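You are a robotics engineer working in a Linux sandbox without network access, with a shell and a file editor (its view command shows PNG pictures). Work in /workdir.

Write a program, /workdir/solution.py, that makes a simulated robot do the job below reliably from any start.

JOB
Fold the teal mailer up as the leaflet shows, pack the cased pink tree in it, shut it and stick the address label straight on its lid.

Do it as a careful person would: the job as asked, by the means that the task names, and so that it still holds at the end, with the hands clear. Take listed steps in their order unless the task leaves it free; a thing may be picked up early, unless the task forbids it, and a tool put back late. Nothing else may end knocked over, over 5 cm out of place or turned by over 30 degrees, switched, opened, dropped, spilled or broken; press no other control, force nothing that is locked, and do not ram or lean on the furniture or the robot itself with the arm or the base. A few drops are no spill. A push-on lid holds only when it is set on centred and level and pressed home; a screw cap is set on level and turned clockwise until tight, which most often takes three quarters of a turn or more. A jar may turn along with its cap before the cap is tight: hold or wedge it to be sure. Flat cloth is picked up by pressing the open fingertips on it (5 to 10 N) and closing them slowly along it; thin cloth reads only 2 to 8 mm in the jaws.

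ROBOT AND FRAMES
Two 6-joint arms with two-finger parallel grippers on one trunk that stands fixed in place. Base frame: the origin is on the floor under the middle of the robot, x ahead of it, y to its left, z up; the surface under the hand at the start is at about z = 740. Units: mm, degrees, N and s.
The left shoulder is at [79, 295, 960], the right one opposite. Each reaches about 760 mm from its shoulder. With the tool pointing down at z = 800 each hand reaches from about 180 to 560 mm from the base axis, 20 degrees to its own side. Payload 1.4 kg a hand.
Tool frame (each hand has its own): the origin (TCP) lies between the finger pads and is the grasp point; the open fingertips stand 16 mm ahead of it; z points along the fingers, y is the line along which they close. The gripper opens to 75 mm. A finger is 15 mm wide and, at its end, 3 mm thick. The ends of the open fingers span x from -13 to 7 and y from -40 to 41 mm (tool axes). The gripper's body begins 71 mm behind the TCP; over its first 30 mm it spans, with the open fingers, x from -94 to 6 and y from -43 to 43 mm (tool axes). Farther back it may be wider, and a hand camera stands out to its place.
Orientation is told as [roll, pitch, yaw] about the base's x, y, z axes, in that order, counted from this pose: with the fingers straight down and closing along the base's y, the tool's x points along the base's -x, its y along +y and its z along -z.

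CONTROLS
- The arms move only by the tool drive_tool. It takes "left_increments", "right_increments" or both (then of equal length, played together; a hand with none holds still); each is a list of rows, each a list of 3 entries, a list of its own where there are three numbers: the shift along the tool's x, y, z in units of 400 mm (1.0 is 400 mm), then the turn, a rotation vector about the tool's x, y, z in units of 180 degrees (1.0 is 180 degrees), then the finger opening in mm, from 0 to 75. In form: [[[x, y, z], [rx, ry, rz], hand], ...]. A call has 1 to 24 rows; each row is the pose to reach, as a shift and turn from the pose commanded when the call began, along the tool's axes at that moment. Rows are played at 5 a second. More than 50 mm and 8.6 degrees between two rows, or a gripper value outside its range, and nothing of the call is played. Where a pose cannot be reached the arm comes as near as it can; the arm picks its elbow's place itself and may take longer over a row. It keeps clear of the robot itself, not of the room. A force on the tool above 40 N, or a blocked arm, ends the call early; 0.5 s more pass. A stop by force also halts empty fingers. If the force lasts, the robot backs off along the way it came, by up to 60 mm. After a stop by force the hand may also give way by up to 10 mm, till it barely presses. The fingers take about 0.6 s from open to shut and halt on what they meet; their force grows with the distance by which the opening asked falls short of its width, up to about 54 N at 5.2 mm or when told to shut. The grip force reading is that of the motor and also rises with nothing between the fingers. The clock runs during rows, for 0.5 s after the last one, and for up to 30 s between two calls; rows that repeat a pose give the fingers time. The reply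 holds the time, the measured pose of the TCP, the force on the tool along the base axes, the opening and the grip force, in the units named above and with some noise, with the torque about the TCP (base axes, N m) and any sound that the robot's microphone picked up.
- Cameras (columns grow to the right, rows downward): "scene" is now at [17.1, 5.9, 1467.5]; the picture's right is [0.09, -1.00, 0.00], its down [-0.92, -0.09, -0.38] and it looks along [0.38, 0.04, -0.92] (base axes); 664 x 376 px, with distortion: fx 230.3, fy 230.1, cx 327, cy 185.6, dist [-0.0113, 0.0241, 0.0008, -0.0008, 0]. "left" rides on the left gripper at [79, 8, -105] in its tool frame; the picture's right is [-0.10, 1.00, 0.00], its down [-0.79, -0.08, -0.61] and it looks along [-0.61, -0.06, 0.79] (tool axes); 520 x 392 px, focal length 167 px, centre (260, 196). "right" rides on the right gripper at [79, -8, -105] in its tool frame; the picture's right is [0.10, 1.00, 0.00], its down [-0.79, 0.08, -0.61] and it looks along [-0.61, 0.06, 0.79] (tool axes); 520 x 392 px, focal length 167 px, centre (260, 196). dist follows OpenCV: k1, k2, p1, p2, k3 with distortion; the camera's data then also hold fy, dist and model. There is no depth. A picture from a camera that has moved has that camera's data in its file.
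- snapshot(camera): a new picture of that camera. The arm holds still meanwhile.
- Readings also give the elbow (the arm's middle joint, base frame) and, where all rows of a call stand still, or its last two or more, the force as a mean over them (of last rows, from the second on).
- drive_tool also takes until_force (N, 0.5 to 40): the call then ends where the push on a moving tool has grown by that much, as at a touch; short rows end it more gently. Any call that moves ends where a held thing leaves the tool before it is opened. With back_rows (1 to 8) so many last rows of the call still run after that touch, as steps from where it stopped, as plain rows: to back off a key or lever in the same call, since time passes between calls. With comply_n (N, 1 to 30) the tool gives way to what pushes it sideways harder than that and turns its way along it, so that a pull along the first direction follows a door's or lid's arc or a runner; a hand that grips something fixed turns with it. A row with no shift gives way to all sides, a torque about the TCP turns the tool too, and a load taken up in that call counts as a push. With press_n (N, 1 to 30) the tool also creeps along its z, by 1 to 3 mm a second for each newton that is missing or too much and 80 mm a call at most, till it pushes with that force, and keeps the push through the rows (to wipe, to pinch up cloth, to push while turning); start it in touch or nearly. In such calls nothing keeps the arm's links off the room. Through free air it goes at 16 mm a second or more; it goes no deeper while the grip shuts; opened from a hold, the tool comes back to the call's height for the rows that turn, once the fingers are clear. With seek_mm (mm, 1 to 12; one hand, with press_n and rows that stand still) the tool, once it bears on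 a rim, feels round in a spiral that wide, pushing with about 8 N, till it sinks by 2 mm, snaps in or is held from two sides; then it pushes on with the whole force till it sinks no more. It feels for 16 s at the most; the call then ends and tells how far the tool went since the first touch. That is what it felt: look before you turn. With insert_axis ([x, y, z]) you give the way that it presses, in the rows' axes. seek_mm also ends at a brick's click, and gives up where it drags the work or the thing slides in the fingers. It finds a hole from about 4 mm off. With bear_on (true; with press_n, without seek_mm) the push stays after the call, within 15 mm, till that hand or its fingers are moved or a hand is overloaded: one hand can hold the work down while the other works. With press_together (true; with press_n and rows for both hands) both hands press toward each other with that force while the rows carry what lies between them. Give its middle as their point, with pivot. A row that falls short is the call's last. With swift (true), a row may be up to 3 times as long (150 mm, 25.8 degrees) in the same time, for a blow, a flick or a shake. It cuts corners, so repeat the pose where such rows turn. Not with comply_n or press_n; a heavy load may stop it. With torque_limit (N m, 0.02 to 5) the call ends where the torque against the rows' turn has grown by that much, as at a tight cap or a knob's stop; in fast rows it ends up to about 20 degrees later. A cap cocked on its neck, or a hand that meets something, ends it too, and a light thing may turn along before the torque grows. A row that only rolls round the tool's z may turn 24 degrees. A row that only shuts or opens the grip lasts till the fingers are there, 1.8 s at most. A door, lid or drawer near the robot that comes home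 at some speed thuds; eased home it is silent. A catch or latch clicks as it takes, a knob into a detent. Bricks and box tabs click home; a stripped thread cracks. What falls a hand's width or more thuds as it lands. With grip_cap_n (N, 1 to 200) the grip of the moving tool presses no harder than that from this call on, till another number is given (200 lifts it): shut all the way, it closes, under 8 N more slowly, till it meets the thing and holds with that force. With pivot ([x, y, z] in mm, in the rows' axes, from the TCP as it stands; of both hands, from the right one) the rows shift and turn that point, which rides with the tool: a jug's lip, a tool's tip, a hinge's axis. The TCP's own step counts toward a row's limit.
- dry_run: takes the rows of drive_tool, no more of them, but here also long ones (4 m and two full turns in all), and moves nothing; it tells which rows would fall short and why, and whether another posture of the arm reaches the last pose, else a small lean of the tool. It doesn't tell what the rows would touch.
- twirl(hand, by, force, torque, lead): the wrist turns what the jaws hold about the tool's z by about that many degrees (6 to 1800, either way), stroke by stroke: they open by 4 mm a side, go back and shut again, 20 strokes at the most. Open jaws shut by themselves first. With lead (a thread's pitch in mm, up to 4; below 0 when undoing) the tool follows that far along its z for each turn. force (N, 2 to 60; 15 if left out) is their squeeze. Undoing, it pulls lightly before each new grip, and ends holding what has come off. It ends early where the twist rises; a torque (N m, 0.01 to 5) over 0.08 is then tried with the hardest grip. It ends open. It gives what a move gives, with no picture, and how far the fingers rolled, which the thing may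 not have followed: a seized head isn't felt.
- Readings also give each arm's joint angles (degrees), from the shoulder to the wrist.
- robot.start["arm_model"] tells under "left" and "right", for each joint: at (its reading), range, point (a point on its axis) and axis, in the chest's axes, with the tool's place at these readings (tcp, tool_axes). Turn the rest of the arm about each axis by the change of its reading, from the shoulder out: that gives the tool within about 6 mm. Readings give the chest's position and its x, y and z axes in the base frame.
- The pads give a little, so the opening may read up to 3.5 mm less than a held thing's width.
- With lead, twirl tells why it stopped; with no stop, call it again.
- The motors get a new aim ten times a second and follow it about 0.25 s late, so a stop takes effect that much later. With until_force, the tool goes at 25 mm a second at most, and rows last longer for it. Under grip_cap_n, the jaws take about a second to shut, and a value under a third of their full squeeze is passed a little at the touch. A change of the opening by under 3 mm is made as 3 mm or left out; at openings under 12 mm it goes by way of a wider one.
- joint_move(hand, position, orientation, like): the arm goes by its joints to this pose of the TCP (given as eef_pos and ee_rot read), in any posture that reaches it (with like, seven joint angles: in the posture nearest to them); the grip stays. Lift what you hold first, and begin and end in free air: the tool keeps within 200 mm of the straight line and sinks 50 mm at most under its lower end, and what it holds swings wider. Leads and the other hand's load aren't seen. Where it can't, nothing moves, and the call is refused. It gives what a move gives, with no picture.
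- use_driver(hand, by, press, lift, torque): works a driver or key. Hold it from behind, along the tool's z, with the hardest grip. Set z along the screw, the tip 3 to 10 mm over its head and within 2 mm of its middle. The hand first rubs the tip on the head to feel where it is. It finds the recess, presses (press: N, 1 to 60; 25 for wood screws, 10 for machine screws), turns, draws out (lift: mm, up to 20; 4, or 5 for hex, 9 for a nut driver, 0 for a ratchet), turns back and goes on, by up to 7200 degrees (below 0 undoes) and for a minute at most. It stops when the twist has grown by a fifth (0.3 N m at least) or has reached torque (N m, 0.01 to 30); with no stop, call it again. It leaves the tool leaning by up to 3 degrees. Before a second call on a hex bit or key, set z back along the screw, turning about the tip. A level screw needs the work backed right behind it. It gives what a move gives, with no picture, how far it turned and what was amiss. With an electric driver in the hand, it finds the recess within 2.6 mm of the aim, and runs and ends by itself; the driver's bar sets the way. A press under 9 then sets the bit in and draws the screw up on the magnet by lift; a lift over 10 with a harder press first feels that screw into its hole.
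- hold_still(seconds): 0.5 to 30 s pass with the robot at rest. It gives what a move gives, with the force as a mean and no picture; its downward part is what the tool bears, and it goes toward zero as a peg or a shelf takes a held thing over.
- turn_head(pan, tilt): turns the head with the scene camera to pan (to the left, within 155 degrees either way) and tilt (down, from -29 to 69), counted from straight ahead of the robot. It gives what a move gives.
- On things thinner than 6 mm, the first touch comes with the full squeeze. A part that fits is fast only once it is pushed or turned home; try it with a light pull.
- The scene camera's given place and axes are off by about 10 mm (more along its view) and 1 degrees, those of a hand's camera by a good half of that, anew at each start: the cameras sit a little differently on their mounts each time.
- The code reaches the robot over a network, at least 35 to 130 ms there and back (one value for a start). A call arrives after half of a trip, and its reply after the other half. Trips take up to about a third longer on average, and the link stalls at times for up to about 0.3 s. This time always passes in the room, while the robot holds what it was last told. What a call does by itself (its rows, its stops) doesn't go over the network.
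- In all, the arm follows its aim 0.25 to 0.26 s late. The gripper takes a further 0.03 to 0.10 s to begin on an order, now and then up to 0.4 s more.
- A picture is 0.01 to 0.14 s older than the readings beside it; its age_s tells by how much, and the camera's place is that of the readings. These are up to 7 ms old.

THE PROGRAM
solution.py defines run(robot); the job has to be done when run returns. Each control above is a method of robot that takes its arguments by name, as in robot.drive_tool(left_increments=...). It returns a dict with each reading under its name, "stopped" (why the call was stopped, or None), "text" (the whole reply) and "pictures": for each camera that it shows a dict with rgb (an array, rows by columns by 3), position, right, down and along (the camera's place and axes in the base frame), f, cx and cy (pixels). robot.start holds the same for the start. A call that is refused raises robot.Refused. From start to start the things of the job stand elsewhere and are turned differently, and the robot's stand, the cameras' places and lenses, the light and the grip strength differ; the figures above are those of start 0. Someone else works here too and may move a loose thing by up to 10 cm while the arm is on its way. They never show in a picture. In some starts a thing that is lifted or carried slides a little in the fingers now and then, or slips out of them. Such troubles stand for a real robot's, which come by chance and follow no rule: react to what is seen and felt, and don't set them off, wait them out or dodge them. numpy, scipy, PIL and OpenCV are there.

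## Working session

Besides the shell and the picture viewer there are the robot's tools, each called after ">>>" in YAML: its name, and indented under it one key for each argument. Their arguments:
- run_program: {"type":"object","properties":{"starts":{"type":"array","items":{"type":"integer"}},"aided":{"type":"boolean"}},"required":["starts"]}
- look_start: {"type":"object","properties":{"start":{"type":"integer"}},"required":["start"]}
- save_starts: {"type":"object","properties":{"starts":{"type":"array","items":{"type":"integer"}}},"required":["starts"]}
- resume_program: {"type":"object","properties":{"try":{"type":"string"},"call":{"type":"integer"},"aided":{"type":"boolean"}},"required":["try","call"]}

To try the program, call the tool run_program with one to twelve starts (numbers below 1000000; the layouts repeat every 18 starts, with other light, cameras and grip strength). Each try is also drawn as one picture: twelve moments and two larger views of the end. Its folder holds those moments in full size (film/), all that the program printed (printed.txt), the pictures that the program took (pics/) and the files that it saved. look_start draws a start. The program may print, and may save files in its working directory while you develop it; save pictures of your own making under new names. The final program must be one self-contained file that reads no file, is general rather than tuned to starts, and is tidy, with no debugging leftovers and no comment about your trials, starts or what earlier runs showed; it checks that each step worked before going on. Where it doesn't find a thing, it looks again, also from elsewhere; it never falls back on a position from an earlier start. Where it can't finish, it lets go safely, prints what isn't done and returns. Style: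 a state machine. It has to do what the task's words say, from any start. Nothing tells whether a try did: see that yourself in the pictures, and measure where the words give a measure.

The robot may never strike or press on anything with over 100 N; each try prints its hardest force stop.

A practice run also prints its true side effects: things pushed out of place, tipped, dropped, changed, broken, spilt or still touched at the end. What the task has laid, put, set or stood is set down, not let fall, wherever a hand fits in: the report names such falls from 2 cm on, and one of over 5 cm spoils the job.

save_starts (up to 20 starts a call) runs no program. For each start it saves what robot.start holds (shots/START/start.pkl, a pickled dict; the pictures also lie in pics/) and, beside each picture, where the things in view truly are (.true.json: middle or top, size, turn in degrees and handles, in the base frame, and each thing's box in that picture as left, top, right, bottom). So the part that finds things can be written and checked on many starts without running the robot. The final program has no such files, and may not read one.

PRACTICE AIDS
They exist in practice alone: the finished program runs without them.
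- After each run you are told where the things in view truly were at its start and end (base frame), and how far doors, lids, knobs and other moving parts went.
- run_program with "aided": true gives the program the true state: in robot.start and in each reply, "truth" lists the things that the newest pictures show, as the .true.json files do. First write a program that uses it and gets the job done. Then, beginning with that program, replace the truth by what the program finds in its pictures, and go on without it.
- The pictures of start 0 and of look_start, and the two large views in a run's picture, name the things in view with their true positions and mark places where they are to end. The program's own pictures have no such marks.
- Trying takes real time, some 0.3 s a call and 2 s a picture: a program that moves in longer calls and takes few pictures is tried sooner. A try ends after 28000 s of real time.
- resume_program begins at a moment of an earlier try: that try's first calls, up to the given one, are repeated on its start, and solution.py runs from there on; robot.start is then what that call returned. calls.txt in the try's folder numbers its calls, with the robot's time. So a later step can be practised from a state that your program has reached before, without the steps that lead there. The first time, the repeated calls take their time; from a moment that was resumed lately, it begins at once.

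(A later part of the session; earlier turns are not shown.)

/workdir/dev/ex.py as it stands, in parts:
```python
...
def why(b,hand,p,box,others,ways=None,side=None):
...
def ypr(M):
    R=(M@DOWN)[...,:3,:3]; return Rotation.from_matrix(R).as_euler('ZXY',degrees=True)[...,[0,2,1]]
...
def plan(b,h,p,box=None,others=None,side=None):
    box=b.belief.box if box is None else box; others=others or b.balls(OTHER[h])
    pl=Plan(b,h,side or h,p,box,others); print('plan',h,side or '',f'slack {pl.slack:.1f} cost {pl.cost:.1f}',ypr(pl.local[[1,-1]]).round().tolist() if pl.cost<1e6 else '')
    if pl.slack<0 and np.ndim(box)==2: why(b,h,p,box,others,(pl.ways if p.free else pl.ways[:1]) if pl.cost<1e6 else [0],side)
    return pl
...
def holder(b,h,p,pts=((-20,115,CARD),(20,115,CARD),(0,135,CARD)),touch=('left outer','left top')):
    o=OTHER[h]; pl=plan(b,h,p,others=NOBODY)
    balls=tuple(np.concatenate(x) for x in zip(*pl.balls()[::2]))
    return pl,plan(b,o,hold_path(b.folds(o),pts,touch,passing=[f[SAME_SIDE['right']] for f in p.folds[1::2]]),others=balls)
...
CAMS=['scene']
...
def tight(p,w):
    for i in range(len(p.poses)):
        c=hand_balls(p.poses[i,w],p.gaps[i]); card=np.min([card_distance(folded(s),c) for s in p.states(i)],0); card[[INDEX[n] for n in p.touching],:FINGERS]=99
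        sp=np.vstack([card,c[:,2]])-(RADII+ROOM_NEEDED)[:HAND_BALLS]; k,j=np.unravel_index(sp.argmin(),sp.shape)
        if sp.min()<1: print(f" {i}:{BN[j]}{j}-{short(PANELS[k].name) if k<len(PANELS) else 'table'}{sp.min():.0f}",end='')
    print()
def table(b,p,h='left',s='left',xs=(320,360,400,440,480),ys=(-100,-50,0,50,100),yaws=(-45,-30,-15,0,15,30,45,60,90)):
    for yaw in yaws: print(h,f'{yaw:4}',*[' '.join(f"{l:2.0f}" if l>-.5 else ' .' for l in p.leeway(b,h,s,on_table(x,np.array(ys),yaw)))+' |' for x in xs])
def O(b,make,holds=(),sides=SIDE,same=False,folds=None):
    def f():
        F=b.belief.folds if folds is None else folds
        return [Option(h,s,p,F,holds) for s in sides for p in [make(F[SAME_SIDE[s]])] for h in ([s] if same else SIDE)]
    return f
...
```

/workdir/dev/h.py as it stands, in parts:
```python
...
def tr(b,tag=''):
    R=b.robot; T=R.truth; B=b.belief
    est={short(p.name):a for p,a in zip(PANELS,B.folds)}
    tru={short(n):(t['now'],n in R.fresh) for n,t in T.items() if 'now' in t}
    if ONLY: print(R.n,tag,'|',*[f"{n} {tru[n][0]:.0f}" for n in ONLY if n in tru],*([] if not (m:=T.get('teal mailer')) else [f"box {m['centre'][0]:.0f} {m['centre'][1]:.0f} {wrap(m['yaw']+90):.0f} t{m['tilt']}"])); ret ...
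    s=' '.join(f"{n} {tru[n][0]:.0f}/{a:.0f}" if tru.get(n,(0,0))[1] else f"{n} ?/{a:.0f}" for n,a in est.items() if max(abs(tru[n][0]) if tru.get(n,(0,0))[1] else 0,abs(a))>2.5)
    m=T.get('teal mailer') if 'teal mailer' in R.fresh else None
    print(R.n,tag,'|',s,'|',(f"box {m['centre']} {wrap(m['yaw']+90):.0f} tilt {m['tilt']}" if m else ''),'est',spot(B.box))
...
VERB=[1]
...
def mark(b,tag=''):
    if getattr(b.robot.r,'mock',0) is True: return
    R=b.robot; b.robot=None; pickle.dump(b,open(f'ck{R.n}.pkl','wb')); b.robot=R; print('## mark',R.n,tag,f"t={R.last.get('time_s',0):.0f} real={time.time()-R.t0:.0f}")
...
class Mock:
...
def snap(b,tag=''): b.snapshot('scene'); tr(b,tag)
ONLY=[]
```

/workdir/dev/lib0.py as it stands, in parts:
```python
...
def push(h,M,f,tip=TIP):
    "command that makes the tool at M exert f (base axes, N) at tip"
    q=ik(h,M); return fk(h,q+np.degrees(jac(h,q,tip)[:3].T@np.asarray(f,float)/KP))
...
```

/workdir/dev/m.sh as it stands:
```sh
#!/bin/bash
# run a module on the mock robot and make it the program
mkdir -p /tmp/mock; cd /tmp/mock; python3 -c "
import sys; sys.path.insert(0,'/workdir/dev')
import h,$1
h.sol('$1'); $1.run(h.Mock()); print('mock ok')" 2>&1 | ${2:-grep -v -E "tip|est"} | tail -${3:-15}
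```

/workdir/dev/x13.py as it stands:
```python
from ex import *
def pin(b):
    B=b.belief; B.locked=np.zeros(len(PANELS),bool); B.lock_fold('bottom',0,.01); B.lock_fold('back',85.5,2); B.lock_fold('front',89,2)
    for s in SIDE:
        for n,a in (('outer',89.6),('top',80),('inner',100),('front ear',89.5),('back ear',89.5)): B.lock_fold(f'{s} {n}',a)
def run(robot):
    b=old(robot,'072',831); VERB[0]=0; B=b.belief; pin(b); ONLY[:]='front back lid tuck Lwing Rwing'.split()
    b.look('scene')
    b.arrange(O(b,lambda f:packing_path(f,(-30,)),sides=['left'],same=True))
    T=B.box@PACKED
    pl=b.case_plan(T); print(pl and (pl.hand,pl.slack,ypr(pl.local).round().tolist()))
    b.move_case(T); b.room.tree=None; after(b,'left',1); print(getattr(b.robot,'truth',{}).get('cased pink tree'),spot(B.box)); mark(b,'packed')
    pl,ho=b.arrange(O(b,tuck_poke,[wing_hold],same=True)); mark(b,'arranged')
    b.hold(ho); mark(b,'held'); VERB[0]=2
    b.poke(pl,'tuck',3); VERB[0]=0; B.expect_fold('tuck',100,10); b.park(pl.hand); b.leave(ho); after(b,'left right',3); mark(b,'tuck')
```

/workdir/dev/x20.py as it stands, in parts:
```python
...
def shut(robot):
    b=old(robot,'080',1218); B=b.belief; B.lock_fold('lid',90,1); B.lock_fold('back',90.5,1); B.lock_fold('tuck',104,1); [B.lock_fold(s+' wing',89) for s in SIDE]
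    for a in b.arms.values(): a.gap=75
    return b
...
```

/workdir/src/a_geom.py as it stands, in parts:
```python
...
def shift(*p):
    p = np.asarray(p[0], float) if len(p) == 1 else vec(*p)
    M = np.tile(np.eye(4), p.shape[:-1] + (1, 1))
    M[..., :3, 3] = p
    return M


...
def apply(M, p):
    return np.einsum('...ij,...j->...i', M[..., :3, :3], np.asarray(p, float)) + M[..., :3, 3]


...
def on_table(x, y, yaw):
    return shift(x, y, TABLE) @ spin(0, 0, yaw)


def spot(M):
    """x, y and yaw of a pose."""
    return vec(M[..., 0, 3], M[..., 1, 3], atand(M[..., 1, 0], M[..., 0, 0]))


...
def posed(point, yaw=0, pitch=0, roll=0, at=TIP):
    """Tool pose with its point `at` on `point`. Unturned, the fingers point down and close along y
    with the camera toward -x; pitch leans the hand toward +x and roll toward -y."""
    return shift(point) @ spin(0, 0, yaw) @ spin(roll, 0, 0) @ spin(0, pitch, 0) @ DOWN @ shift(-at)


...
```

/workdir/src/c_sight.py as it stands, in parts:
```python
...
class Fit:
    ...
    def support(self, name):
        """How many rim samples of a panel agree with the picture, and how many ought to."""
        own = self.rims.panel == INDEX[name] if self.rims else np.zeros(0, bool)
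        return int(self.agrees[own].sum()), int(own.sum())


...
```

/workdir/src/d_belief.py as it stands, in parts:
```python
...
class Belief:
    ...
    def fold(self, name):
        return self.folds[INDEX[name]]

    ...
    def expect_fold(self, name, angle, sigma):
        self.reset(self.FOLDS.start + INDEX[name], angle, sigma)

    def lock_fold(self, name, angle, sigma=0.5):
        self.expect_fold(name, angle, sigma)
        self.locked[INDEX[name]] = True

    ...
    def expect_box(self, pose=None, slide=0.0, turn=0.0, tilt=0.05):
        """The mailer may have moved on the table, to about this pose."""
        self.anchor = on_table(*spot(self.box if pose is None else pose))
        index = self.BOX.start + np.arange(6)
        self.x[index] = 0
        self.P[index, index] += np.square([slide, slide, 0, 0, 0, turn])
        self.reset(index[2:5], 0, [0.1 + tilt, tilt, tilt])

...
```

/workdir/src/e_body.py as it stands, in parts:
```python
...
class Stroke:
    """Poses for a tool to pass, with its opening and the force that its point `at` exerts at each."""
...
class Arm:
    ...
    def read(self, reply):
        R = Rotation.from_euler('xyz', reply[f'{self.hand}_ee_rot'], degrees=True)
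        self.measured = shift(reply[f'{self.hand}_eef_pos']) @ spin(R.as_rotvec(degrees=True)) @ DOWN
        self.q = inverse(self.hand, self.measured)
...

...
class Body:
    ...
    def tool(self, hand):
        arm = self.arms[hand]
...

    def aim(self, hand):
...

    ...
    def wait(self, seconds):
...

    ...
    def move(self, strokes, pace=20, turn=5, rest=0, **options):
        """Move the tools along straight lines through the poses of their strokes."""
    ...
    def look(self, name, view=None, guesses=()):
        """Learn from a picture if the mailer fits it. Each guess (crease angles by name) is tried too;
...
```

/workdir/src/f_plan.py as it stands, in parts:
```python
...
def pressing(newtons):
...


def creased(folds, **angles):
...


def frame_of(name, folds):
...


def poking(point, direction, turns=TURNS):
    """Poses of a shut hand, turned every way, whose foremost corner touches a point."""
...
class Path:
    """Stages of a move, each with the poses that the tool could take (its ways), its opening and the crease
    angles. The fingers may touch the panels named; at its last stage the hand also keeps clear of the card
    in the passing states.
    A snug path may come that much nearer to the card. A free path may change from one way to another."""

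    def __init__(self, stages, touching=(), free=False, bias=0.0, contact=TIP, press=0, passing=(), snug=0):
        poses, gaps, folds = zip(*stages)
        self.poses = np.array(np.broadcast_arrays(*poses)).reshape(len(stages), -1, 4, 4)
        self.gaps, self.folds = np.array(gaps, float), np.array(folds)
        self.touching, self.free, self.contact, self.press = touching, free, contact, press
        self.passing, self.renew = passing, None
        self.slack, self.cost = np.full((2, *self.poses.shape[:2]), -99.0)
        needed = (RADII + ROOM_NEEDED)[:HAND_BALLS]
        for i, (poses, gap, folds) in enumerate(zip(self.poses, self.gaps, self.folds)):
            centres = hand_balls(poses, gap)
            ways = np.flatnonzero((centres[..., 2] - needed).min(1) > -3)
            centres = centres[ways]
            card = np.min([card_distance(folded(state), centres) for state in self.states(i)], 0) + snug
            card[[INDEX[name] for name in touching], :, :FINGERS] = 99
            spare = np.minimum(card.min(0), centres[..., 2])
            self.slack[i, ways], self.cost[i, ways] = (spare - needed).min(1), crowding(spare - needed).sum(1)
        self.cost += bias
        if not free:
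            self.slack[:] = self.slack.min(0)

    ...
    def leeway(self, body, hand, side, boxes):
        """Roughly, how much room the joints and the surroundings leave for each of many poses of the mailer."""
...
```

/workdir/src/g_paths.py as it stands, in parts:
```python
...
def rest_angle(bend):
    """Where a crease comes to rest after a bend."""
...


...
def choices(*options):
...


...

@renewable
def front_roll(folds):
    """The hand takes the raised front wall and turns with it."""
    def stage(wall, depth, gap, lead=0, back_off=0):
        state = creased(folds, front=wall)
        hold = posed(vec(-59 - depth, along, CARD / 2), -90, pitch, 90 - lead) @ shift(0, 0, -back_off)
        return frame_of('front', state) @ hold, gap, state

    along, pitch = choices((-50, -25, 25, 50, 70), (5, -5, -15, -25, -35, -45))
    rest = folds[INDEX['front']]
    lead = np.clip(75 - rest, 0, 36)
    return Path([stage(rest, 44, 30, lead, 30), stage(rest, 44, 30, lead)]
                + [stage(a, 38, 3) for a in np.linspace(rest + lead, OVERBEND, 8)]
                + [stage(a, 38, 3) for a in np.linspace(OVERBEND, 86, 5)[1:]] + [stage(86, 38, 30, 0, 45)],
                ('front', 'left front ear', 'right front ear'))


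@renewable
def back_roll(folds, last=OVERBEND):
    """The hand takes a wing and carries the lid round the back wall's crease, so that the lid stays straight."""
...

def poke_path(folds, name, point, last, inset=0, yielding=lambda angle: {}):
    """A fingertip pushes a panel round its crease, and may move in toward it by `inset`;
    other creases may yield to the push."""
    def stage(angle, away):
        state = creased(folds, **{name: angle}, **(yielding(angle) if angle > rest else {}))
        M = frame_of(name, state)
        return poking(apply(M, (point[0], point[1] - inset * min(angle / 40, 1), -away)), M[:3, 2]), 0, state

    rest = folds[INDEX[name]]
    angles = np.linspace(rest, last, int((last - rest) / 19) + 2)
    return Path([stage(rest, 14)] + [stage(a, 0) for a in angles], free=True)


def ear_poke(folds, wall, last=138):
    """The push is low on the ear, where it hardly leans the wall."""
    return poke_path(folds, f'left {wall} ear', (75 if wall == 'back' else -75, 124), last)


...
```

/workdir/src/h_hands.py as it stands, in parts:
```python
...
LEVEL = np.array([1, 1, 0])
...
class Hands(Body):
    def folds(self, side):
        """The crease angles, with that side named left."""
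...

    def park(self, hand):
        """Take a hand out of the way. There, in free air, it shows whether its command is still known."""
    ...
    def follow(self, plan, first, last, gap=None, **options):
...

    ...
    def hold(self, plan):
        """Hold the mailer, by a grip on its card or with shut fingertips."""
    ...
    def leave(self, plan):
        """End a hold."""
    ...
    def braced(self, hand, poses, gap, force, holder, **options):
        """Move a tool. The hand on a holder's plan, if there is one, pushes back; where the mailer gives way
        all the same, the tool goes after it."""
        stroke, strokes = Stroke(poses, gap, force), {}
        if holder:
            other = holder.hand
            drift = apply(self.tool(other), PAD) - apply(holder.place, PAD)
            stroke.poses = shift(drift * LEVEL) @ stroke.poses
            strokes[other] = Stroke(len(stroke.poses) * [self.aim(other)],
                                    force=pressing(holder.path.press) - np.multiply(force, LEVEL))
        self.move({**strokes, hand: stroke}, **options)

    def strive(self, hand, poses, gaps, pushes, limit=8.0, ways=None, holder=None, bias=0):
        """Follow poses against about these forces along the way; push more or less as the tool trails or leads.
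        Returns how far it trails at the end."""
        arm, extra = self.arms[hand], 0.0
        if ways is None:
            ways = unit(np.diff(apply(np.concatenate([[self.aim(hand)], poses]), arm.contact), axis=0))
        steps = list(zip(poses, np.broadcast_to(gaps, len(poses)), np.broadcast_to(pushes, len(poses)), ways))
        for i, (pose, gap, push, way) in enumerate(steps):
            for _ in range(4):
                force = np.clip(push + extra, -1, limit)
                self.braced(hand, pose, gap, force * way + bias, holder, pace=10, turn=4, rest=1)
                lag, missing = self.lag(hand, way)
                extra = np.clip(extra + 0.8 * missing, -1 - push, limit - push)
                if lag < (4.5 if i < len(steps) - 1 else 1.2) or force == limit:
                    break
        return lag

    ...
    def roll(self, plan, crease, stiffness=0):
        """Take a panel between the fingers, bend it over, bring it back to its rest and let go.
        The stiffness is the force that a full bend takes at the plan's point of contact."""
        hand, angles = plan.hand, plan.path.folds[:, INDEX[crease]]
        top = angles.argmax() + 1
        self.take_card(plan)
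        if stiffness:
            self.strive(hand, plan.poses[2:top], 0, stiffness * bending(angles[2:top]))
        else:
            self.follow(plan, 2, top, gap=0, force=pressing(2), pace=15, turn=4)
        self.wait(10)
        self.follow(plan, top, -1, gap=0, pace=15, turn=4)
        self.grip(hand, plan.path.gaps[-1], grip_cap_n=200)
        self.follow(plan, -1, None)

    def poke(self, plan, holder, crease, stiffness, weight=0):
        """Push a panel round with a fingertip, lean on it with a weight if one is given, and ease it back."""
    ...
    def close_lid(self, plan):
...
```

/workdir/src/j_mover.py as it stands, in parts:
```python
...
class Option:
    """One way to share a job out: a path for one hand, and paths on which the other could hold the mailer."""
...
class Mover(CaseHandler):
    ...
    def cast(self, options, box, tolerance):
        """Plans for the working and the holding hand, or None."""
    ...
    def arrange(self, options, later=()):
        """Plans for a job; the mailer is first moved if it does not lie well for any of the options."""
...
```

```bash
cd /workdir; python3 - <<'E'
p='src/g_paths.py'; s=open(p).read()
old=s[s.index('def poke_path'):s.index('def ear_poke')]
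new='''def poke_path(folds, name, point, last, inset=0):
    """A fingertip pushes a panel round its crease, and may move in toward it by `inset`."""
    def stage(angle, away):
        state = creased(folds, **{name: angle})
        M = frame_of(name, state)
        return poking(apply(M, (point[0], point[1] - inset * min(angle / 60, 1), -away)), M[:3, 2]), 0, state

    rest = folds[INDEX[name]]
    angles = np.linspace(rest, last, int((last - rest) / 19) + 2)
    return Path([stage(rest, 14)] + [stage(a, 0) for a in angles], free=True)


'''
s=s.replace(old,new)
old=s[s.index('@renewable\ndef wing_hold'):s.index('@renewable\ndef lid_close')]
new='''def tuck_grip(folds, along, flip, pitch):
    return frame_of('tuck', folds) @ posed(vec(247, along, CARD / 2), -90 * flip, pitch, -90 * flip)


@renewable
def tuck_hold(folds, passing):
    """The hand takes the flat tuck flap from above, which keeps the lid from leaning."""
    along, flip, pitch = choices((0, 20, 40), (1, -1), np.arange(-48, 49, 12))
    take = tuck_grip(folds, along, flip, pitch)
    return Path([(take @ shift(0, 0, -55), 30, folds), (take, 30, folds), (take, 3, folds)], ['tuck'],
                bias=along / 30 + abs(pitch) / 40, press=5, passing=passing, contact=PAD, lever=0.5)


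def wing_poke(folds, last=130):
    return poke_path(folds, 'left wing', (180, 117), last, 5)


@renewable
def tuck_roll(folds, last=118):
    """The tuck flap and the wings are bent no more than needed: their spring against the walls keeps the lid shut."""
    along, flip, pitch = choices((-20, 10, 35), (1, -1), np.arange(-48, 49, 12))

    def stage(angle, gap=3, back_off=0):
        state = creased(folds, tuck=angle)
        return tuck_grip(state, along, flip, pitch) @ shift(0, 0, -back_off), gap, state

    rest, kept = folds[INDEX['tuck']], rest_angle(last)
    return Path([stage(rest, 30, 55), stage(rest, 30)] + [stage(a) for a in np.linspace(rest, last, 8)]
                + [stage(a) for a in np.linspace(last, kept, 4)[1:]] + [stage(kept, 26, 55)],
                ['tuck'], bias=abs(along) / 30 + abs(pitch) / 40, press=3, contact=PAD)


'''
s=s.replace(old,new)
s=s.replace("""                ('front', 'left front ear', 'right front ear'))


@renewable
def back_roll""","""                ('front', 'left front ear', 'right front ear'), press=2)


@renewable
def back_roll""")
open(p,'w').write(s)
p='src/f_plan.py'; s=open(p).read()
s=s.replace("press=0, passing=(), snug=0):","press=0, passing=(), snug=0, lever=1):")
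s=s.replace("self.passing, self.renew = passing, None","self.passing, self.lever, self.renew = passing, lever, None")
s=s.replace("""    A snug path may come that much nearer to the card. A free path may change from one way to another.""","""    A snug path may come that much nearer to the card. A free path may change from one way to another.
    A hand that holds the mailer takes the share `lever` of the other's push.""")
open(p,'w').write(s)
p='src/h_hands.py'; s=open(p).read()
s=s.replace("""            other = holder.hand
            drift = apply(self.tool(other), PAD) - apply(holder.place, PAD)
            stroke.poses = shift(drift * LEVEL) @ stroke.poses
            strokes[other] = Stroke(len(stroke.poses) * [self.aim(other)],
                                    force=pressing(holder.path.press) - np.multiply(force, LEVEL))""","""            other, share = holder.hand, holder.path.lever * LEVEL
            drift = apply(self.tool(other), PAD) - apply(holder.place, PAD)
            stroke.poses = shift(share * drift) @ stroke.poses
            strokes[other] = Stroke(len(stroke.poses) * [self.aim(other)], force=pressing(holder.path.press) - share * force)""")
s=s.replace("self.follow(plan, 2, top, gap=0, force=pressing(2), pace=15, turn=4)","self.follow(plan, 2, top, gap=0, force=pressing(plan.path.press), pace=15, turn=4)")
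open(p,'w').write(s)
E
cat > dev/t41.py <<'E'
from x13 import *
from k_label import *
b=old(Mock(),'073',897,Labeller); B=b.belief; pin(b); print(B.folds,spot(B.box))
F=creased(B.folds,left_wing=74,right_wing=74)
table(b,tuck_roll(F),yaws=(-45,-30,-15,0,15,30,45,60))
o=Option('left','left',wing_poke(B.folds),B.folds,[tuck_hold])
for yaw in (-30,-15,0,15,30,45): print(f'{yaw:4}',*[' '.join(f"{l:2.0f}" if l>-.5 else ' .' for l in o.leeway(b,on_table(x,np.array((-100,-50,0,50,100)),yaw)))+' |' for x in (320,360,400,440,480)])
E
cd dev; python3 t41.py
```

```text
[  0.   89.   85.5   1.5   0.5  89.5  89.5  89.6  80.  100.    1.9  89.5  89.5  89.6  80.  100.    0.4] [357.  -19.8  10.4]
left  -45  .  .  .  .  . |  .  .  .  .  . |  .  .  .  .  . |  .  .  .  .  . |  .  .  .  .  . |
left  -30  .  .  .  .  . |  .  .  .  .  . |  .  .  .  .  . |  .  .  .  .  . |  .  .  .  .  . |
left  -15  .  .  .  .  . |  .  .  .  .  . |  .  .  .  .  . |  .  .  .  .  . |  .  .  .  .  . |
left    0  .  .  .  .  . |  .  .  .  .  . |  .  .  .  .  . |  .  .  .  .  . |  .  .  .  .  . |
left   15  .  .  .  .  . |  .  .  .  .  . |  .  .  .  .  . |  .  .  .  .  . |  .  .  .  .  . |
left   30  .  .  .  .  . |  .  .  .  .  . |  .  .  .  .  . |  .  .  .  .  . |  .  .  .  .  . |
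left   45  .  .  .  .  . |  .  .  .  .  . |  .  .  .  .  . |  .  .  .  .  . |  .  .  .  .  . |
left   60  .  .  .  .  . |  .  .  .  .  . |  .  .  .  .  . |  .  .  .  .  . |  .  .  .  .  . |
 -30  .  .  2  3  1 |  .  .  .  .  . |  .  .  .  .  . |  .  .  .  .  . |  .  .  .  .  . |
 -15 23 25 23 20 16 | 15 16 15 12  9 |  0  4  3  .  . |  .  .  .  .  . |  .  .  .  .  . |
   0 22 30 31 29 27 | 18 25 25 23 20 | 16 17 17 16 12 |  9 12  7  4  . |  .  3  4 -0  . |
  15  7 14 17 17 13 |  0  7 14 12  5 |  .  .  2  3  . |  .  .  .  .  . |  .  .  .  .  . |
  30  .  .  .  .  . |  .  .  .  .  . |  .  .  .  .  . |  .  .  .  .  . |  .  .  .  .  . |
  45  .  .  .  .  . |  .  .  .  .  . |  .  .  .  .  . |  .  .  .  .  . |  .  .  .  .  . |
```

```bash
cd /workdir; cat > dev/t41.py <<'E'
from x13 import *
from k_label import *
b=old(Mock(),'073',897,Labeller); B=b.belief; pin(b)
F=creased(B.folds,left_wing=74,right_wing=74); p=tuck_roll(F); print(p.slack[0].round())
for w in (0,4,8,13,17,22,31): tight(p,w)
why(b,'left',p,on_table(400,0,0),NOBODY,range(18,36))
E
cd dev; python3 t41.py
```

```text
[  2.   8.  10.  10.   5.  -7. -15. -15. -18. -11.   1.  10.  10.  10.  -1. -21. -14. -26.  -4.   1.  10.  10.  10.  -5. -12. -21. -18.   4.   6.  10.  10.   9.  -8. -13. -19. -15. -11.  -1.   8.  10.  10.  10.  -9.
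 -21. -28.  -8.  -5.  10.  10.   3.  -5. -12. -14. -16.]


 7:fing31-Rwing-3 8:fing33-Rwing-16 9:body36-Rwing-18 10:fing33-Rwing-16 11:fing33-Rwing-4

 1:body41-tuck-10 2:body41-tuck-10 3:body42-tuck-10 4:body42-tuck-10 5:body42-tuck-10 6:body47-Lwing-13 7:body47-Lwing-19 8:body47-Lwing-21 9:wrist53-Lwing-26 10:body47-Lwing-21 11:body47-Lwing-19 12:body47-Lwing-14


  way 18 8:J4=-107 9:J4=-125 10:J4=-108
  way 19 8:J4=-107 9:J4=-127 10:J4=-108
  way 20 0:J4=99 8:J4=-105 9:J4=-127 10:J4=-106
  way 21 0:J3=-22 1:J3=-2 2:J3=-2 8:J4=-102 9:J4=-126 10:J4=-103
  way 22 0:J3=-51 1:J3=-27 2:J3=-27 8:J4=-99 9:J4=-127 10:J4=-100
  way 23 0:J3=-78 1:J3=-50 2:J3=-50 3:J3=-3 8:J4=-99 9:J4=-129 10:J4=-101
  way 24 0:J3=-103 1:J3=-72 2:J3=-72 3:J3=-32 4:J3=8 8:J4=-112 9:J4=-135 10:J4=-113
  way 25 0:J3=-126 1:J3=-92 2:J3=-92 3:J3=-60 4:J3=-29 5:J3=-4 6:J4=100 7:J4=108 8:J4=211 9:J4=223 10:J4=212 11:J4=110 12:J4=96 13:J4=114
  way 26 0:J3=-145 1:J3=-108 2:J3=-108 3:J3=-85 4:J3=-65 5:J3=-50 6:J3=-44 7:J3=-54 8:J4=178 9:J4=199 10:J4=179 11:J3=-55 12:J3=-45 13:J3=-67
  way 27 0:J3=-124 1:J3=-86 2:J3=-86 3:J3=-50 4:J6=166 5:J6=-177 6:J6=-155 7:J4=136 8:J4=173 9:J4=191 10:J4=174 11:J4=138 12:J6=-152 13:J4=140
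  way 28 0:J3=-99 1:J3=-63 2:J3=-63 3:J4=118 4:J6=152 5:J6=163 6:J6=176 7:J6=-157 8:J4=177 9:J4=193 10:J4=178 11:J6=-154 12:J6=177 13:J6=-165
  way 29 0:J3=-71 1:J3=-38 2:J3=-38 3:J4=108 4:J6=140 5:J6=144 6:J6=144 7:J6=127 8:J4=-124 9:J4=-153 10:J4=-126 11:J6=124 12:J6=144 13:J6=162
  way 30 0:J3=-42 1:J4=110 2:J4=110 3:J6=126 4:J6=130 5:J6=130 6:J6=124 8:J4=-111 9:J4=-142 10:J4=-113 12:J6=123 13:J6=134
  way 31 0:J4=110 1:J4=103 2:J4=103 3:J6=121 4:J6=122 5:J6=120 8:J4=-110 9:J4=-137 10:J4=-111 13:J6=117
  way 32 0:J4=98 1:J6=114 2:J6=114 3:J6=116 4:J6=116 8:J4=-111 9:J4=-134 10:J4=-111
  way 33 8:J4=-110 9:J4=-130 10:J4=-110
  way 34 7:fing-Lwing-2 8:J4=-106 9:J4=-125 10:J4=-107 11:fing-Lwing-3
  way 35 6:body-Lwing-1 7:body-Lwing-9 8:J4=-101 9:J4=-118 10:J4=-101 11:body-Lwing-10 12:body-Lwing-2
```

```bash
cd /workdir; cat > dev/t41.py <<'E'
from x13 import *
from k_label import *
b=old(Mock(),'075',946,Labeller); B=b.belief; pin(b); B.expect_fold('tuck',74,2)
o=Option('left','left',wing_poke(B.folds),B.folds,[tuck_hold]); print(o.holds[0].slack[0].round())
for yaw in (-30,-15,0,15,30,45): print(f'{yaw:4}',*[' '.join(f"{l:2.0f}" if l>-.5 else ' .' for l in o.leeway(b,on_table(x,np.array((-100,-50,0,50,100)),yaw)))+' |' for x in (320,360,400,440,480)])
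for W in ((357,-20,10),(400,0,0),(400,40,0),(420,0,-10)):
    r=b.cast([o],on_table(*W),-2); print(W,r and (r[0].slack,r[1].slack,ypr(r[1].local[1]),apply(r[1].local[1],TIP)))
print('roll 85'); F=creased(B.folds,left_wing=74,right_wing=74,tuck=0)
table(b,tuck_roll(F,85),yaws=(-30,-15,0,15,30,45,60))
E
cd dev; python3 t41.py
```

```text
[ 10.  14.  15.  16.  17.  16.  10.  -3. -14.  10.  14.  15.  16.  17.  16.  15.   7.  -1.  13.  14.  15.  16.  17.  16.   3. -12. -18.   9.  14.  15.  16.  17.  16.  15.  13.   2.  13.  14.  15.  16.  17.  16.  -1.
 -11. -20.   3.  14.  15.  16.  17.  16.  15.  13.   4.]
 -30 16 16 11  1  . |  2  3  .  .  . |  .  .  .  .  . |  .  .  .  .  . |  .  .  .  .  . |
 -15 23 22 25 25 11 | 25 24 23 24 10 | 21 21 18 15  2 | 11 10  7  0  . |  .  .  .  .  . |
   0 24 24 26 26 26 | 28 29 32 32 24 | 28 29 28 25 18 | 21 21 25 24 19 | 11 16 24 20 15 |
  15 23 24 24 24 24 | 29 30 32 32 32 | 33 35 36 35 33 | 31 31 30 33 27 | 25 25 28 29 19 |
  30 21 23 25 26 30 | 27 30 32 32 33 | 32 33 34 36 34 | 34 34 34 34 33 | 34 34 33 31 30 |
  45 23 23 23 23 23 | 27 31 33 32 31 | 33 37 34 33 31 | 37 38 35 32 29 | 39 37 34 31 29 |
(357, -20, 10) (np.float64(1.8437351336627668), np.float64(3.8830432252000477), array([ 90. , -12. , -69.2]), array([ 58.7,   0. , 178.7]))
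(400, 0, 0) (np.float64(1.3540595065464665), np.float64(15.89295944633048), array([ 90. , -12. , -69.2]), array([ 58.7,   0. , 178.7]))
(400, 40, 0) (np.float64(0.9265323659567923), np.float64(8.435167467045602), array([ 90. , -12. , -69.2]), array([ 58.7,   0. , 178.7]))
(420, 0, -10) (np.float64(0.4110916184236304), np.float64(8.597438110769161), array([ 90. , -24. , -69.2]), array([ 58.7,   0. , 178.7]))
roll 85
left  -30  .  .  .  .  . |  .  .  .  .  . |  .  .  .  .  . |  .  .  .  .  . |  .  .  .  .  . |
left  -15  9  6  5  2  . |  8  6  3  .  . |  .  .  .  .  . |  .  .  .  .  . |  .  .  .  .  . |
left    0 13 14  7  5  2 | 14 10 10  4  1 |  9 10  8  6  3 |  .  2  9  4  . |  .  .  .  .  . |
left   15 19 20 16 14 11 | 20 17 15 10  8 | 17 16 13 11  5 | 16 15 14 10  8 |  6 11 12 11  8 |
left   30 18 21 21 16 19 | 21 23 23 19 17 | 23 23 22 18 14 | 22 22 19 17 14 | 20 20 18 16 13 |
left   45 15 17 20 13 16 | 20 21 20 17 21 | 24 25 21 22 21 | 25 25 23 26 23 | 26 27 26 24 21 |
left   60  1  3  5  8 12 |  5  7 10 14 18 |  9 11 15 19 17 | 13 16 19 24 19 | 16 19 23 28 22 |
```

```bash
cd /workdir; python3 - <<'E'
p='src/g_paths.py'; s=open(p).read()
old=s[s.index('def tuck_grip'):s.index('@renewable\ndef lid_close')]
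new='''@renewable
def wing_hold(folds, passing):
    """The hand takes the lid across the crease of a flat wing, clear of the tuck flap's way."""
    along, flip, slant = choices((180, 192, 204), (1, -1), (30, 40, 50, 60, 70))
    take = frame_of('lid', folds) @ posed(vec(along, 64, CARD / 2), -90 * flip, -slant * flip, -90 * flip)
    return Path([(take @ shift(0, 0, -75), 34, folds), (take, 34, folds), (take, 3, folds)], ('lid', 'left wing'),
                bias=-along / 30, press=4, passing=passing, contact=PAD)


@renewable
def tuck_hold(folds, passing):
    """The hand takes the tuck flap, which keeps the lid from leaning."""
    along, flip, pitch = choices((-35, -15, 10), (1, -1), np.arange(-48, 49, 12))
    take = frame_of('tuck', folds) @ posed(vec(245, along, CARD / 2), -90 * flip, pitch, -90 * flip)
    return Path([(take @ shift(0, 0, -55), 30, folds), (take, 30, folds), (take, 3, folds)], ['tuck'],
                bias=along / 15 + abs(pitch) / 40, press=5, passing=passing, contact=PAD, lever=0.5)


def tuck_poke(folds, last=116):
    """The tuck flap and the wings are bent no more than needed: their spring against the walls keeps the lid shut."""
    return poke_path(folds, 'tuck', (274, -20), last)


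def wing_poke(folds, last=130):
    return poke_path(folds, 'left wing', (180, 117), last, 5)


'''
s=s.replace(old,new)
open(p,'w').write(s)
E
cat > dev/x23.py <<'E'
from x13 import *
from k_label import *
import ex
def wings(b,s,F=None): return O(b,wing_poke,[tuck_hold],same=True,sides=[s],folds=F)
def run(robot):
    b=old(robot,'075',946,Labeller); VERB[0]=0; B=b.belief; pin(b); ONLY[:]='back lid tuck Lwing Rwing'.split(); B.lock_fold('tuck',74,2); b.look('scene')
    for s in SIDE:
        pl,ho=b.arrange(wings(b,s),[wings(b,OTHER[s])()] if s=='left' else []); ex.CAMS[:]=[s]
        b.hold(ho); VERB[0]=2
        b.poke(pl,ho,'left wing',3); VERB[0]=0; B.expect_fold(f'{s} wing',75,5); B.expect_fold('lid',2,3); f=b.look(s,guesses=[{f'{s} wing':a} for a in (8,25,45)]); print(B.fold(f'{s} wing'),f.share,f.support(f'{s} wing'))
        b.park(pl.hand); b.leave(ho); B.expect_box(None,3,2); b.park(ho.hand); f=b.look('scene'); tr(b,'wing'); print(spot(B.box),B.folds[1:5],B.fold(f'{s} wing'),f.support(f'{s} wing')); mark(b,s)
E
dev/m.sh x23 "grep -v est" 30
```

```text
 use left left 2 [[60.0, 50.0, -40.0], [60.0, 40.0, -40.0]] hold [ 60.5  35.  178. ] [ 90. -36. -69.] 12 at [356.9 -19.9  10.9]
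75.0 1.0 (50, 50)
984 wing |
[356.9 -19.9  10.9] [89.  85.5  2.  74. ] 75.0 (50, 50)
 use right right 1 [[-75.0, 40.0, 10.0], [-75.0, 40.0, 10.0]] hold [ 55.7 -35.  177.8] [-90. -24.  72.] 10 at [356.9 -19.9  10.9]
75.0 1.0 (50, 50)
1021 wing |
[356.9 -19.9  10.9] [89.  85.5  2.  74. ] 75.0 (50, 50)
mock ok
```

>>> resume_program:
  try: "088_start8"
  call: 946
  aided: true

```text
start 8: the program ran to its end; ended at 1743 s after 97 calls; force stops 0; side effects: none; picture: runs/089_start8/film.png
truly, at the start (base frame, mm): teal mailer middle [401.0, 14.0, 741.0], turned -96.0 degrees; cased pink tree middle [578.0, 191.0, 760.0], turned 142.0 degrees; teal mailer inside top [405.0, 14.0, 743.0], turned -96.0 degrees; address label middle [566.0, -280.0, 815.0], turned -73.0 degrees; orange carnelian tree middle [371.0, 485.0, 772.0], turned -90.0 degrees; yellow citrine tree middle [406.0, 425.0, 772.0], turned -90.0 degrees; purple amethyst tree middle [451.0, 485.0, 772.0], turned -90.0 degrees; blue sodalite tree middle [486.0, 425.0, 772.0], turned -90.0 degrees; stepped side middle [483.0, 551.0, 850.0], turned -90.0 degrees; stepped side middle [483.0, 599.0, 850.0], turned -90.0 degrees; slotted block middle [484.0, 575.0, 750.0], turned -90.0 degrees; green aventurine tree middle [536.0, 485.0, 772.0], turned -90.0 degrees; new roller middle [531.0, -750.0, 766.0], turned -90.0 degrees; roller cradle middle [531.0, -745.0, 752.0], turned -90.0 degrees; red garnet tree middle [571.0, 425.0, 772.0], turned -90.0 degrees; teal mailer left inner wall middle [421.0, 195.0, 741.0], turned to 0.0 degrees (shut 90.0, open 0.0)
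truly, at the end (base frame, mm): teal mailer middle [355.0, -12.0, 741.0], turned -79.0 degrees; cased pink tree middle [355.0, -9.0, 763.0], turned 101.0 degrees; teal mailer inside top [359.0, -11.0, 743.0], turned -79.0 degrees; address label middle [566.0, -280.0, 815.0], turned -73.0 degrees; orange carnelian tree middle [371.0, 485.0, 772.0], turned -90.0 degrees; yellow citrine tree middle [406.0, 425.0, 772.0], turned -90.0 degrees; purple amethyst tree middle [451.0, 485.0, 772.0], turned -90.0 degrees; blue sodalite tree middle [486.0, 425.0, 772.0], turned -90.0 degrees; stepped side middle [483.0, 551.0, 850.0], turned -90.0 degrees; stepped side middle [483.0, 599.0, 850.0], turned -90.0 degrees; green aventurine tree middle [536.0, 485.0, 772.0], turned -90.0 degrees; slotted block middle [484.0, 575.0, 750.0], turned -90.0 degrees; red garnet tree middle [571.0, 425.0, 772.0], turned -90.0 degrees; teal mailer right lid wing middle [417.0, -85.0, 859.0], turned to 72.8 degrees (shut 90.0, open 0.0); teal mailer right wall top middle [371.0, -96.0, 800.0], turned to 80.5 degrees (shut 90.0, open 0.0); teal mailer left lid wing middle [386.0, 79.0, 859.0], turned to 72.5 degrees (shut 90.0, open 0.0)
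truly, parts that move: teal mailer left inner wall turns from 90 (shut) to 0 (open) degrees: 0 at the start, 0 to 100.1 on the way, 100.1 at the end; teal mailer right lid wing turns from 90 (shut) to 0 (open) degrees: 0.5 at the start, 0.5 to 128.1 on the way, 72.8 at the end; teal mailer left lid wing turns from 90 (shut) to 0 (open) degrees: 0.5 at the start, 0.5 to 127.5 on the way, 72.5 at the end; teal mailer right wall top turns from 90 (shut) to 0 (open) degrees: 80.4 at the start, 80.4 to 80.5 on the way, 80.5 at the end; teal mailer tuck flap turns from 90 (shut) to 0 (open) degrees: 73.9 at the start, 73.9 to 79.1 on the way, 73.9 at the end; teal mailer lid turns from 90 (shut) to 0 (open) degrees: 0.7 at the start, -0.9 to 0.7 on the way, -0 at the end; teal mailer left wall top turns from 90 (shut) to 0 (open) degrees: 79.1 at the start, 79.1 to 79.1 on the way, 79.1 at the end; teal mailer front wall turns from 90 (shut) to 0 (open) degrees: 89.8 at the start, 89.8 to 89.8 on the way, 89.8 at the end
 push 2.2 gap 0.0 tip [ 61.5 116.4 119. ] | back 86 lid 0 tuck 76 Lwing 21 Rwing 0 box 354 -13 11 t0
976 lag -5.2 push 3.2 gap 0.0 tip [ 42.1 107.9 118.1] | back 86 lid -0 tuck 77 Lwing 50 Rwing 0 box 354 -13 11 t0
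978 lag -0.8 push 2.5 gap 0.0 tip [ 39.  100.  118.8] | back 86 lid -0 tuck 77 Lwing 62 Rwing 0 box 354 -13 11 t0
980 lag -1.6 push 2.6 gap 0.0 tip [ 33.7  89.6 120.3] | back 86 lid -0 tuck 77 Lwing 80 Rwing 0 box 354 -13 11 t0
982 lag -0.8 push 2.4 gap 0.0 tip [ 33.3  79.2 120.2] | back 86 lid -0 tuck 77 Lwing 94 Rwing 0 box 354 -13 11 t0
984 lag -1.8 push 2.3 gap 0.0 tip [ 36.   67.3 122.3] | back 86 lid -0 tuck 77 Lwing 112 Rwing 0 box 354 -13 11 t0
986 lag -1.1 push 2.0 gap 0.0 tip [ 34.   54.5 125.4] | back 86 lid -0 tuck 77 Lwing 127 Rwing 0 box 354 -13 11 t0
70.2596975255288 0.8994974874371859 (60, 63)
997 wing | back 86 lid -0 tuck 74 Lwing 72 Rwing 0 box 354 -13 11 t0
[354.2 -20.9  11.1] [89.3 86.3  0.  75.7] 70.24300505234554 (0, 4)
## mark 997 left t=1679 real=87
 use right right 0 [[-75.0, 40.0, 10.0], [-75.0, 40.0, 10.0]] hold [ 57.2 -35.  177.6] [-90. -24.  72.] 10 at [354.2 -20.9  11.1]
   fit 1013 right 0.80 80
1013  | back 86 lid -0 tuck 78 Lwing 72 Rwing 0 box 354 -13 11 t0
1017 lag 2.1 push 0.0 gap 0.0 tip [  73.3 -122.   114.3] | back 86 lid -0 tuck 78 Lwing 72 Rwing 4 box 354 -13 11 t0
1019 lag 5.0 push 1.1 gap 0.0 tip [  63.9 -118.9  115.1] | back 86 lid -0 tuck 78 Lwing 72 Rwing 15 box 354 -13 11 t0
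1021 lag 3.8 push 1.8 gap 0.0 tip [  62.9 -118.6  115.6] | back 86 lid -0 tuck 78 Lwing 72 Rwing 16 box 354 -13 11 t0
1023 lag -1.9 push 2.9 gap 0.0 tip [  47.1 -110.5  116.5] | back 86 lid -0 tuck 79 Lwing 72 Rwing 42 box 353 -13 11 t0
1025 lag -3.3 push 3.0 gap 0.0 tip [  37.3 -100.9  115.2] | back 86 lid -1 tuck 79 Lwing 72 Rwing 62 box 353 -13 11 t0
1027 lag -1.6 push 2.7 gap 0.0 tip [ 34.  -90.8 116.6] | back 86 lid -1 tuck 79 Lwing 72 Rwing 77 box 353 -13 11 t0
1029 lag -1.2 push 2.7 gap 0.0 tip [ 30.8 -80.4 116. ] | back 86 lid -1 tuck 79 Lwing 72 Rwing 94 box 353 -13 11 t0
1031 lag -0.9 push 2.6 gap 0.0 tip [ 34.1 -69.9 117.1] | back 86 lid -1 tuck 79 Lwing 72 Rwing 110 box 353 -13 11 t0
1033 lag -1.6 push 2.7 gap 0.0 tip [ 41.1 -60.6 117. ] | back 86 lid -1 tuck 79 Lwing 72 Rwing 128 box 353 -13 11 t0
72.64556323025523 0.8186813186813187 (61, 68)
1043 wing | back 86 lid -0 tuck 74 Lwing 72 Rwing 73 box 355 -12 11 t0
[351.4 -19.7  10.9] [89.7 86.3 -1.9 75.7] 73.53805137112913 (34, 34)
## mark 1043 right t=1743 real=164
```

```bash
cd /workdir; cat runs/089_start8/printed.txt | head -14 | cut -c1-150
```

```text
 use left left 2 [[60.0, 50.0, -40.0], [60.0, 40.0, -40.0]] hold [ 53.5  35.  177.9] [ 90. -36. -72.] 12 at [356.3 -20.   10.8]
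   fit 963 left 0.81 186
963  | back 86 lid 0 tuck 76 Lwing 0 Rwing 0 box 354 -13 11 t0
970 lag 2.4 push 0.0 gap 0.0 tip [ 73.4 119.6 118.9] | back 86 lid 0 tuck 76 Lwing 4 Rwing 0 box 354 -13 11 t0
972 lag 6.5 push 1.1 gap 0.0 tip [ 64.7 117.7 119.4] | back 86 lid 0 tuck 76 Lwing 16 Rwing 0 box 354 -13 11 t0
974 lag 3.0 push 2.2 gap 0.0 tip [ 61.5 116.4 119. ] | back 86 lid 0 tuck 76 Lwing 21 Rwing 0 box 354 -13 11 t0
976 lag -5.2 push 3.2 gap 0.0 tip [ 42.1 107.9 118.1] | back 86 lid -0 tuck 77 Lwing 50 Rwing 0 box 354 -13 11 t0
978 lag -0.8 push 2.5 gap 0.0 tip [ 39.  100.  118.8] | back 86 lid -0 tuck 77 Lwing 62 Rwing 0 box 354 -13 11 t0
980 lag -1.6 push 2.6 gap 0.0 tip [ 33.7  89.6 120.3] | back 86 lid -0 tuck 77 Lwing 80 Rwing 0 box 354 -13 11 t0
982 lag -0.8 push 2.4 gap 0.0 tip [ 33.3  79.2 120.2] | back 86 lid -0 tuck 77 Lwing 94 Rwing 0 box 354 -13 11 t0
984 lag -1.8 push 2.3 gap 0.0 tip [ 36.   67.3 122.3] | back 86 lid -0 tuck 77 Lwing 112 Rwing 0 box 354 -13 11 t0
986 lag -1.1 push 2.0 gap 0.0 tip [ 34.   54.5 125.4] | back 86 lid -0 tuck 77 Lwing 127 Rwing 0 box 354 -13 11 t0
70.2596975255288 0.8994974874371859 (60, 63)
997 wing | back 86 lid -0 tuck 74 Lwing 72 Rwing 0 box 354 -13 11 t0
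```

```bash
cd /workdir; python3 - <<'E'
p='src/h_hands.py'; s=open(p).read()
old=s[s.index("        stroke, strokes = Stroke(poses, gap, force), {}"):s.index("    def strive")]
new='''        if not holder:
            return self.go(hand, poses, gap, force, sliding=True, **options)
        other, share = holder.hand, holder.path.lever * LEVEL
        drift = apply(self.tool(other), PAD) - apply(holder.place, PAD)
        stroke = Stroke(shift(share * drift) @ poses, gap, force)
        brace = Stroke(len(stroke.poses) * [self.aim(other)], force=pressing(holder.path.press) - share * force)
        self.move({other: brace, hand: stroke}, **options)

'''
s=s.replace(old,new)
open(p,'w').write(s)
E
cat > dev/x24.py <<'E'
from x13 import *
from k_label import *
import ex
def run(robot):
    b=old(robot,'089',1043,Labeller); VERB[0]=0; B=b.belief; ONLY[:]='back lid tuck Lwing Rwing'.split()
    pl,ho=b.arrange(O(b,lid_close,same=True)); mark(b,'arranged'); VERB[0]=2; ex.CAMS[:]=['scene']
    b.close_lid(pl); VERB[0]=0; B.lock_fold('lid',90,2); b.park(pl.hand); snap(b,'end'); mark(b,'shut'); b.wait(60); snap(b,'later')
E
dev/m.sh x24 "grep -v est" 30
```

```text
 use left left 5 [[-90.0, -40.0, -26.0], [-90.0, -40.0, 2.0]] at [351.4 -19.7  10.9]
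1069 end |
1072 later |
mock ok
```

>>> resume_program:
  try: "089_start8"
  call: 1043
  aided: true

```text
start 8: the program ran to its end; ended at 1858 s after 50 calls; force stops 0; side effects: none; picture: runs/090_start8/film.png
truly, at the start (base frame, mm): teal mailer middle [401.0, 14.0, 741.0], turned -96.0 degrees; cased pink tree middle [578.0, 191.0, 760.0], turned 142.0 degrees; teal mailer inside top [405.0, 14.0, 743.0], turned -96.0 degrees; address label middle [566.0, -280.0, 815.0], turned -73.0 degrees; orange carnelian tree middle [371.0, 485.0, 772.0], turned -90.0 degrees; yellow citrine tree middle [406.0, 425.0, 772.0], turned -90.0 degrees; purple amethyst tree middle [451.0, 485.0, 772.0], turned -90.0 degrees; blue sodalite tree middle [486.0, 425.0, 772.0], turned -90.0 degrees; stepped side middle [483.0, 551.0, 850.0], turned -90.0 degrees; stepped side middle [483.0, 599.0, 850.0], turned -90.0 degrees; slotted block middle [484.0, 575.0, 750.0], turned -90.0 degrees; green aventurine tree middle [536.0, 485.0, 772.0], turned -90.0 degrees; new roller middle [531.0, -750.0, 766.0], turned -90.0 degrees; roller cradle middle [531.0, -745.0, 752.0], turned -90.0 degrees; red garnet tree middle [571.0, 425.0, 772.0], turned -90.0 degrees; teal mailer left inner wall middle [421.0, 195.0, 741.0], turned to 0.0 degrees (shut 90.0, open 0.0)
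truly, at the end (base frame, mm): teal mailer middle [344.0, 30.0, 741.0], turned -70.0 degrees; cased pink tree middle [370.0, 41.0, 763.0], turned 110.0 degrees; teal mailer inside top [347.0, 31.0, 743.0], turned -70.0 degrees; address label middle [566.0, -280.0, 815.0], turned -73.0 degrees; orange carnelian tree middle [371.0, 485.0, 772.0], turned -90.0 degrees; yellow citrine tree middle [406.0, 425.0, 772.0], turned -90.0 degrees; purple amethyst tree middle [451.0, 485.0, 772.0], turned -90.0 degrees; blue sodalite tree middle [486.0, 425.0, 772.0], turned -90.0 degrees; stepped side middle [483.0, 551.0, 850.0], turned -90.0 degrees; stepped side middle [483.0, 599.0, 850.0], turned -90.0 degrees; green aventurine tree middle [536.0, 485.0, 772.0], turned -90.0 degrees; slotted block middle [484.0, 575.0, 750.0], turned -90.0 degrees; teal mailer left lid wing middle [336.0, 116.0, 851.0], turned to 72.1 degrees (shut 90.0, open 0.0); red garnet tree middle [571.0, 425.0, 772.0], turned -90.0 degrees; teal mailer left wall top middle [314.0, 110.0, 799.0], turned to 93.6 degrees (shut 90.0, open 0.0); teal mailer left outer wall middle [313.0, 113.0, 771.0], turned to 89.5 degrees (shut 90.0, open 0.0)
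truly, parts that move: teal mailer left inner wall turns from 90 (shut) to 0 (open) degrees: 0 at the start, 0 to 100.1 on the way, 85.7 at the end; teal mailer right lid wing turns from 90 (shut) to 0 (open) degrees: 0.5 at the start, 0.5 to 128.1 on the way, 72.4 at the end; teal mailer left lid wing turns from 90 (shut) to 0 (open) degrees: 0.5 at the start, 0.5 to 127.5 on the way, 72.1 at the end; teal mailer right wall top turns from 90 (shut) to 0 (open) degrees: 80.4 at the start, 80.4 to 94.5 on the way, 93.7 at the end; teal mailer tuck flap turns from 90 (shut) to 0 (open) degrees: 73.9 at the start, 73.9 to 162.4 on the way, 78.2 at the end; teal mailer lid turns from 90 (shut) to 0 (open) degrees: 0.7 at the start, -0.9 to 32.9 on the way, 14.1 at the end; teal mailer left wall top turns from 90 (shut) to 0 (open) degrees: 79.1 at the start, 79.1 to 94.3 on the way, 93.6 at the end; teal mailer front wall turns from 90 (shut) to 0 (open) degrees: 89.8 at the start, 89.8 to 89.8 on the way, 89.8 at the end
 use left left 5 [[-90.0, -40.0, -26.0], [-90.0, -40.0, 2.0]] at [351.4 -19.7  10.9]
## mark 1043 arranged t=1743 real=0
   fit 1046 left 0.87 101
1046  | back 86 lid -0 tuck 74 Lwing 72 Rwing 73 box 355 -12 11 t0
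1051 lag -2.0 push 2.0 gap 35.2 tip [ 58.4  -9.5 171. ] | back 86 lid 2 tuck 94 Lwing 72 Rwing 73 box 355 -12 11 t0
1053 lag -2.8 push 3.2 gap 35.2 tip [ 57.3  -9.9 163.2] | back 86 lid 2 tuck 107 Lwing 72 Rwing 73 box 355 -12 11 t0
1055 lag -1.8 push 3.7 gap 29.2 tip [ 55.5 -10.  159.1] | back 86 lid 5 tuck 120 Lwing 72 Rwing 73 box 355 -12 11 t0
1057 lag -5.0 push 3.7 gap 29.4 tip [ 29.8 -10.1 153.1] | back 89 lid 14 tuck 121 Lwing 72 Rwing 73 box 355 -12 11 t0
1059 lag -0.8 push 3.1 gap 29.4 tip [ 11.8 -10.5 145.2] | back 91 lid 21 tuck 124 Lwing 73 Rwing 73 box 355 -12 11 t0
1061 lag 12.7 push 2.4 gap 29.6 tip [  2.9 -16.7 140.3] | back 91 lid 22 tuck 134 Lwing 74 Rwing 73 box 347 -17 8 t0
1063 lag 11.4 push 3.2 gap 29.6 tip [  1.7 -16.9 139.7] | back 91 lid 22 tuck 134 Lwing 74 Rwing 74 box 347 -17 8 t0
1065 lag 8.2 push 4.2 gap 29.6 tip [ -1.5 -17.3 138.5] | back 91 lid 22 tuck 134 Lwing 75 Rwing 75 box 344 -18 8 t0
1067 lag 5.6 push 4.9 gap 29.6 tip [ -4.3 -17.6 137.6] | back 91 lid 23 tuck 135 Lwing 76 Rwing 75 box 343 -19 8 t0
1069 lag 22.9 push 1.8 gap 29.8 tip [ -7.8 -21.  131.4] | back 91 lid 24 tuck 151 Lwing 78 Rwing 77 box 334 -22 12 t0
1071 lag 21.4 push 3.7 gap 29.8 tip [ -9.4 -21.3 130.6] | back 91 lid 25 tuck 150 Lwing 79 Rwing 79 box 333 -22 12 t0
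1073 lag 18.4 push 5.1 gap 29.8 tip [-11.5 -21.8 128.3] | back 91 lid 26 tuck 149 Lwing 81 Rwing 80 box 333 -22 12 t0
1075 lag 41.9 push 1.5 gap 30.2 tip [-11.2 -22.8 128.6] | back 91 lid 31 tuck 162 Lwing 82 Rwing 82 box 333 -22 12 t1
1077 lag 38.0 push 5.1 gap 30.4 tip [-13.4 -23.1 125.2] | back 91 lid 33 tuck 160 Lwing 83 Rwing 83 box 333 -22 12 t1
1079 lag 15.7 push 2.5 gap 42.4 tip [-33.8 -21.7 101.1] | back 91 lid 30 tuck 129 Lwing 82 Rwing 82 box 312 -26 12 t0
1081 lag 26.7 push 2.5 gap 62.0 tip [-36.7 -27.8 113.4] | back 91 lid 17 tuck 101 Lwing 72 Rwing 73 box 309 -28 8 t0
1083 lag 41.4 push 4.0 gap 62.8 tip [-31.6 -36.7 109.5] | back 91 lid 26 tuck 103 Lwing 72 Rwing 73 box 321 -31 5 t2
1085 lag 37.7 push 10.0 gap 62.4 tip [-32.2 -35.2 105.7] | back 91 lid 27 tuck 103 Lwing 72 Rwing 73 box 321 -31 5 t2
1090 end | back 91 lid 14 tuck 78 Lwing 72 Rwing 72 box 344 30 20 t0
## mark 1090 shut t=1797 real=83
1093 later | back 91 lid 14 tuck 78 Lwing 72 Rwing 72 box 344 30 20 t0
```

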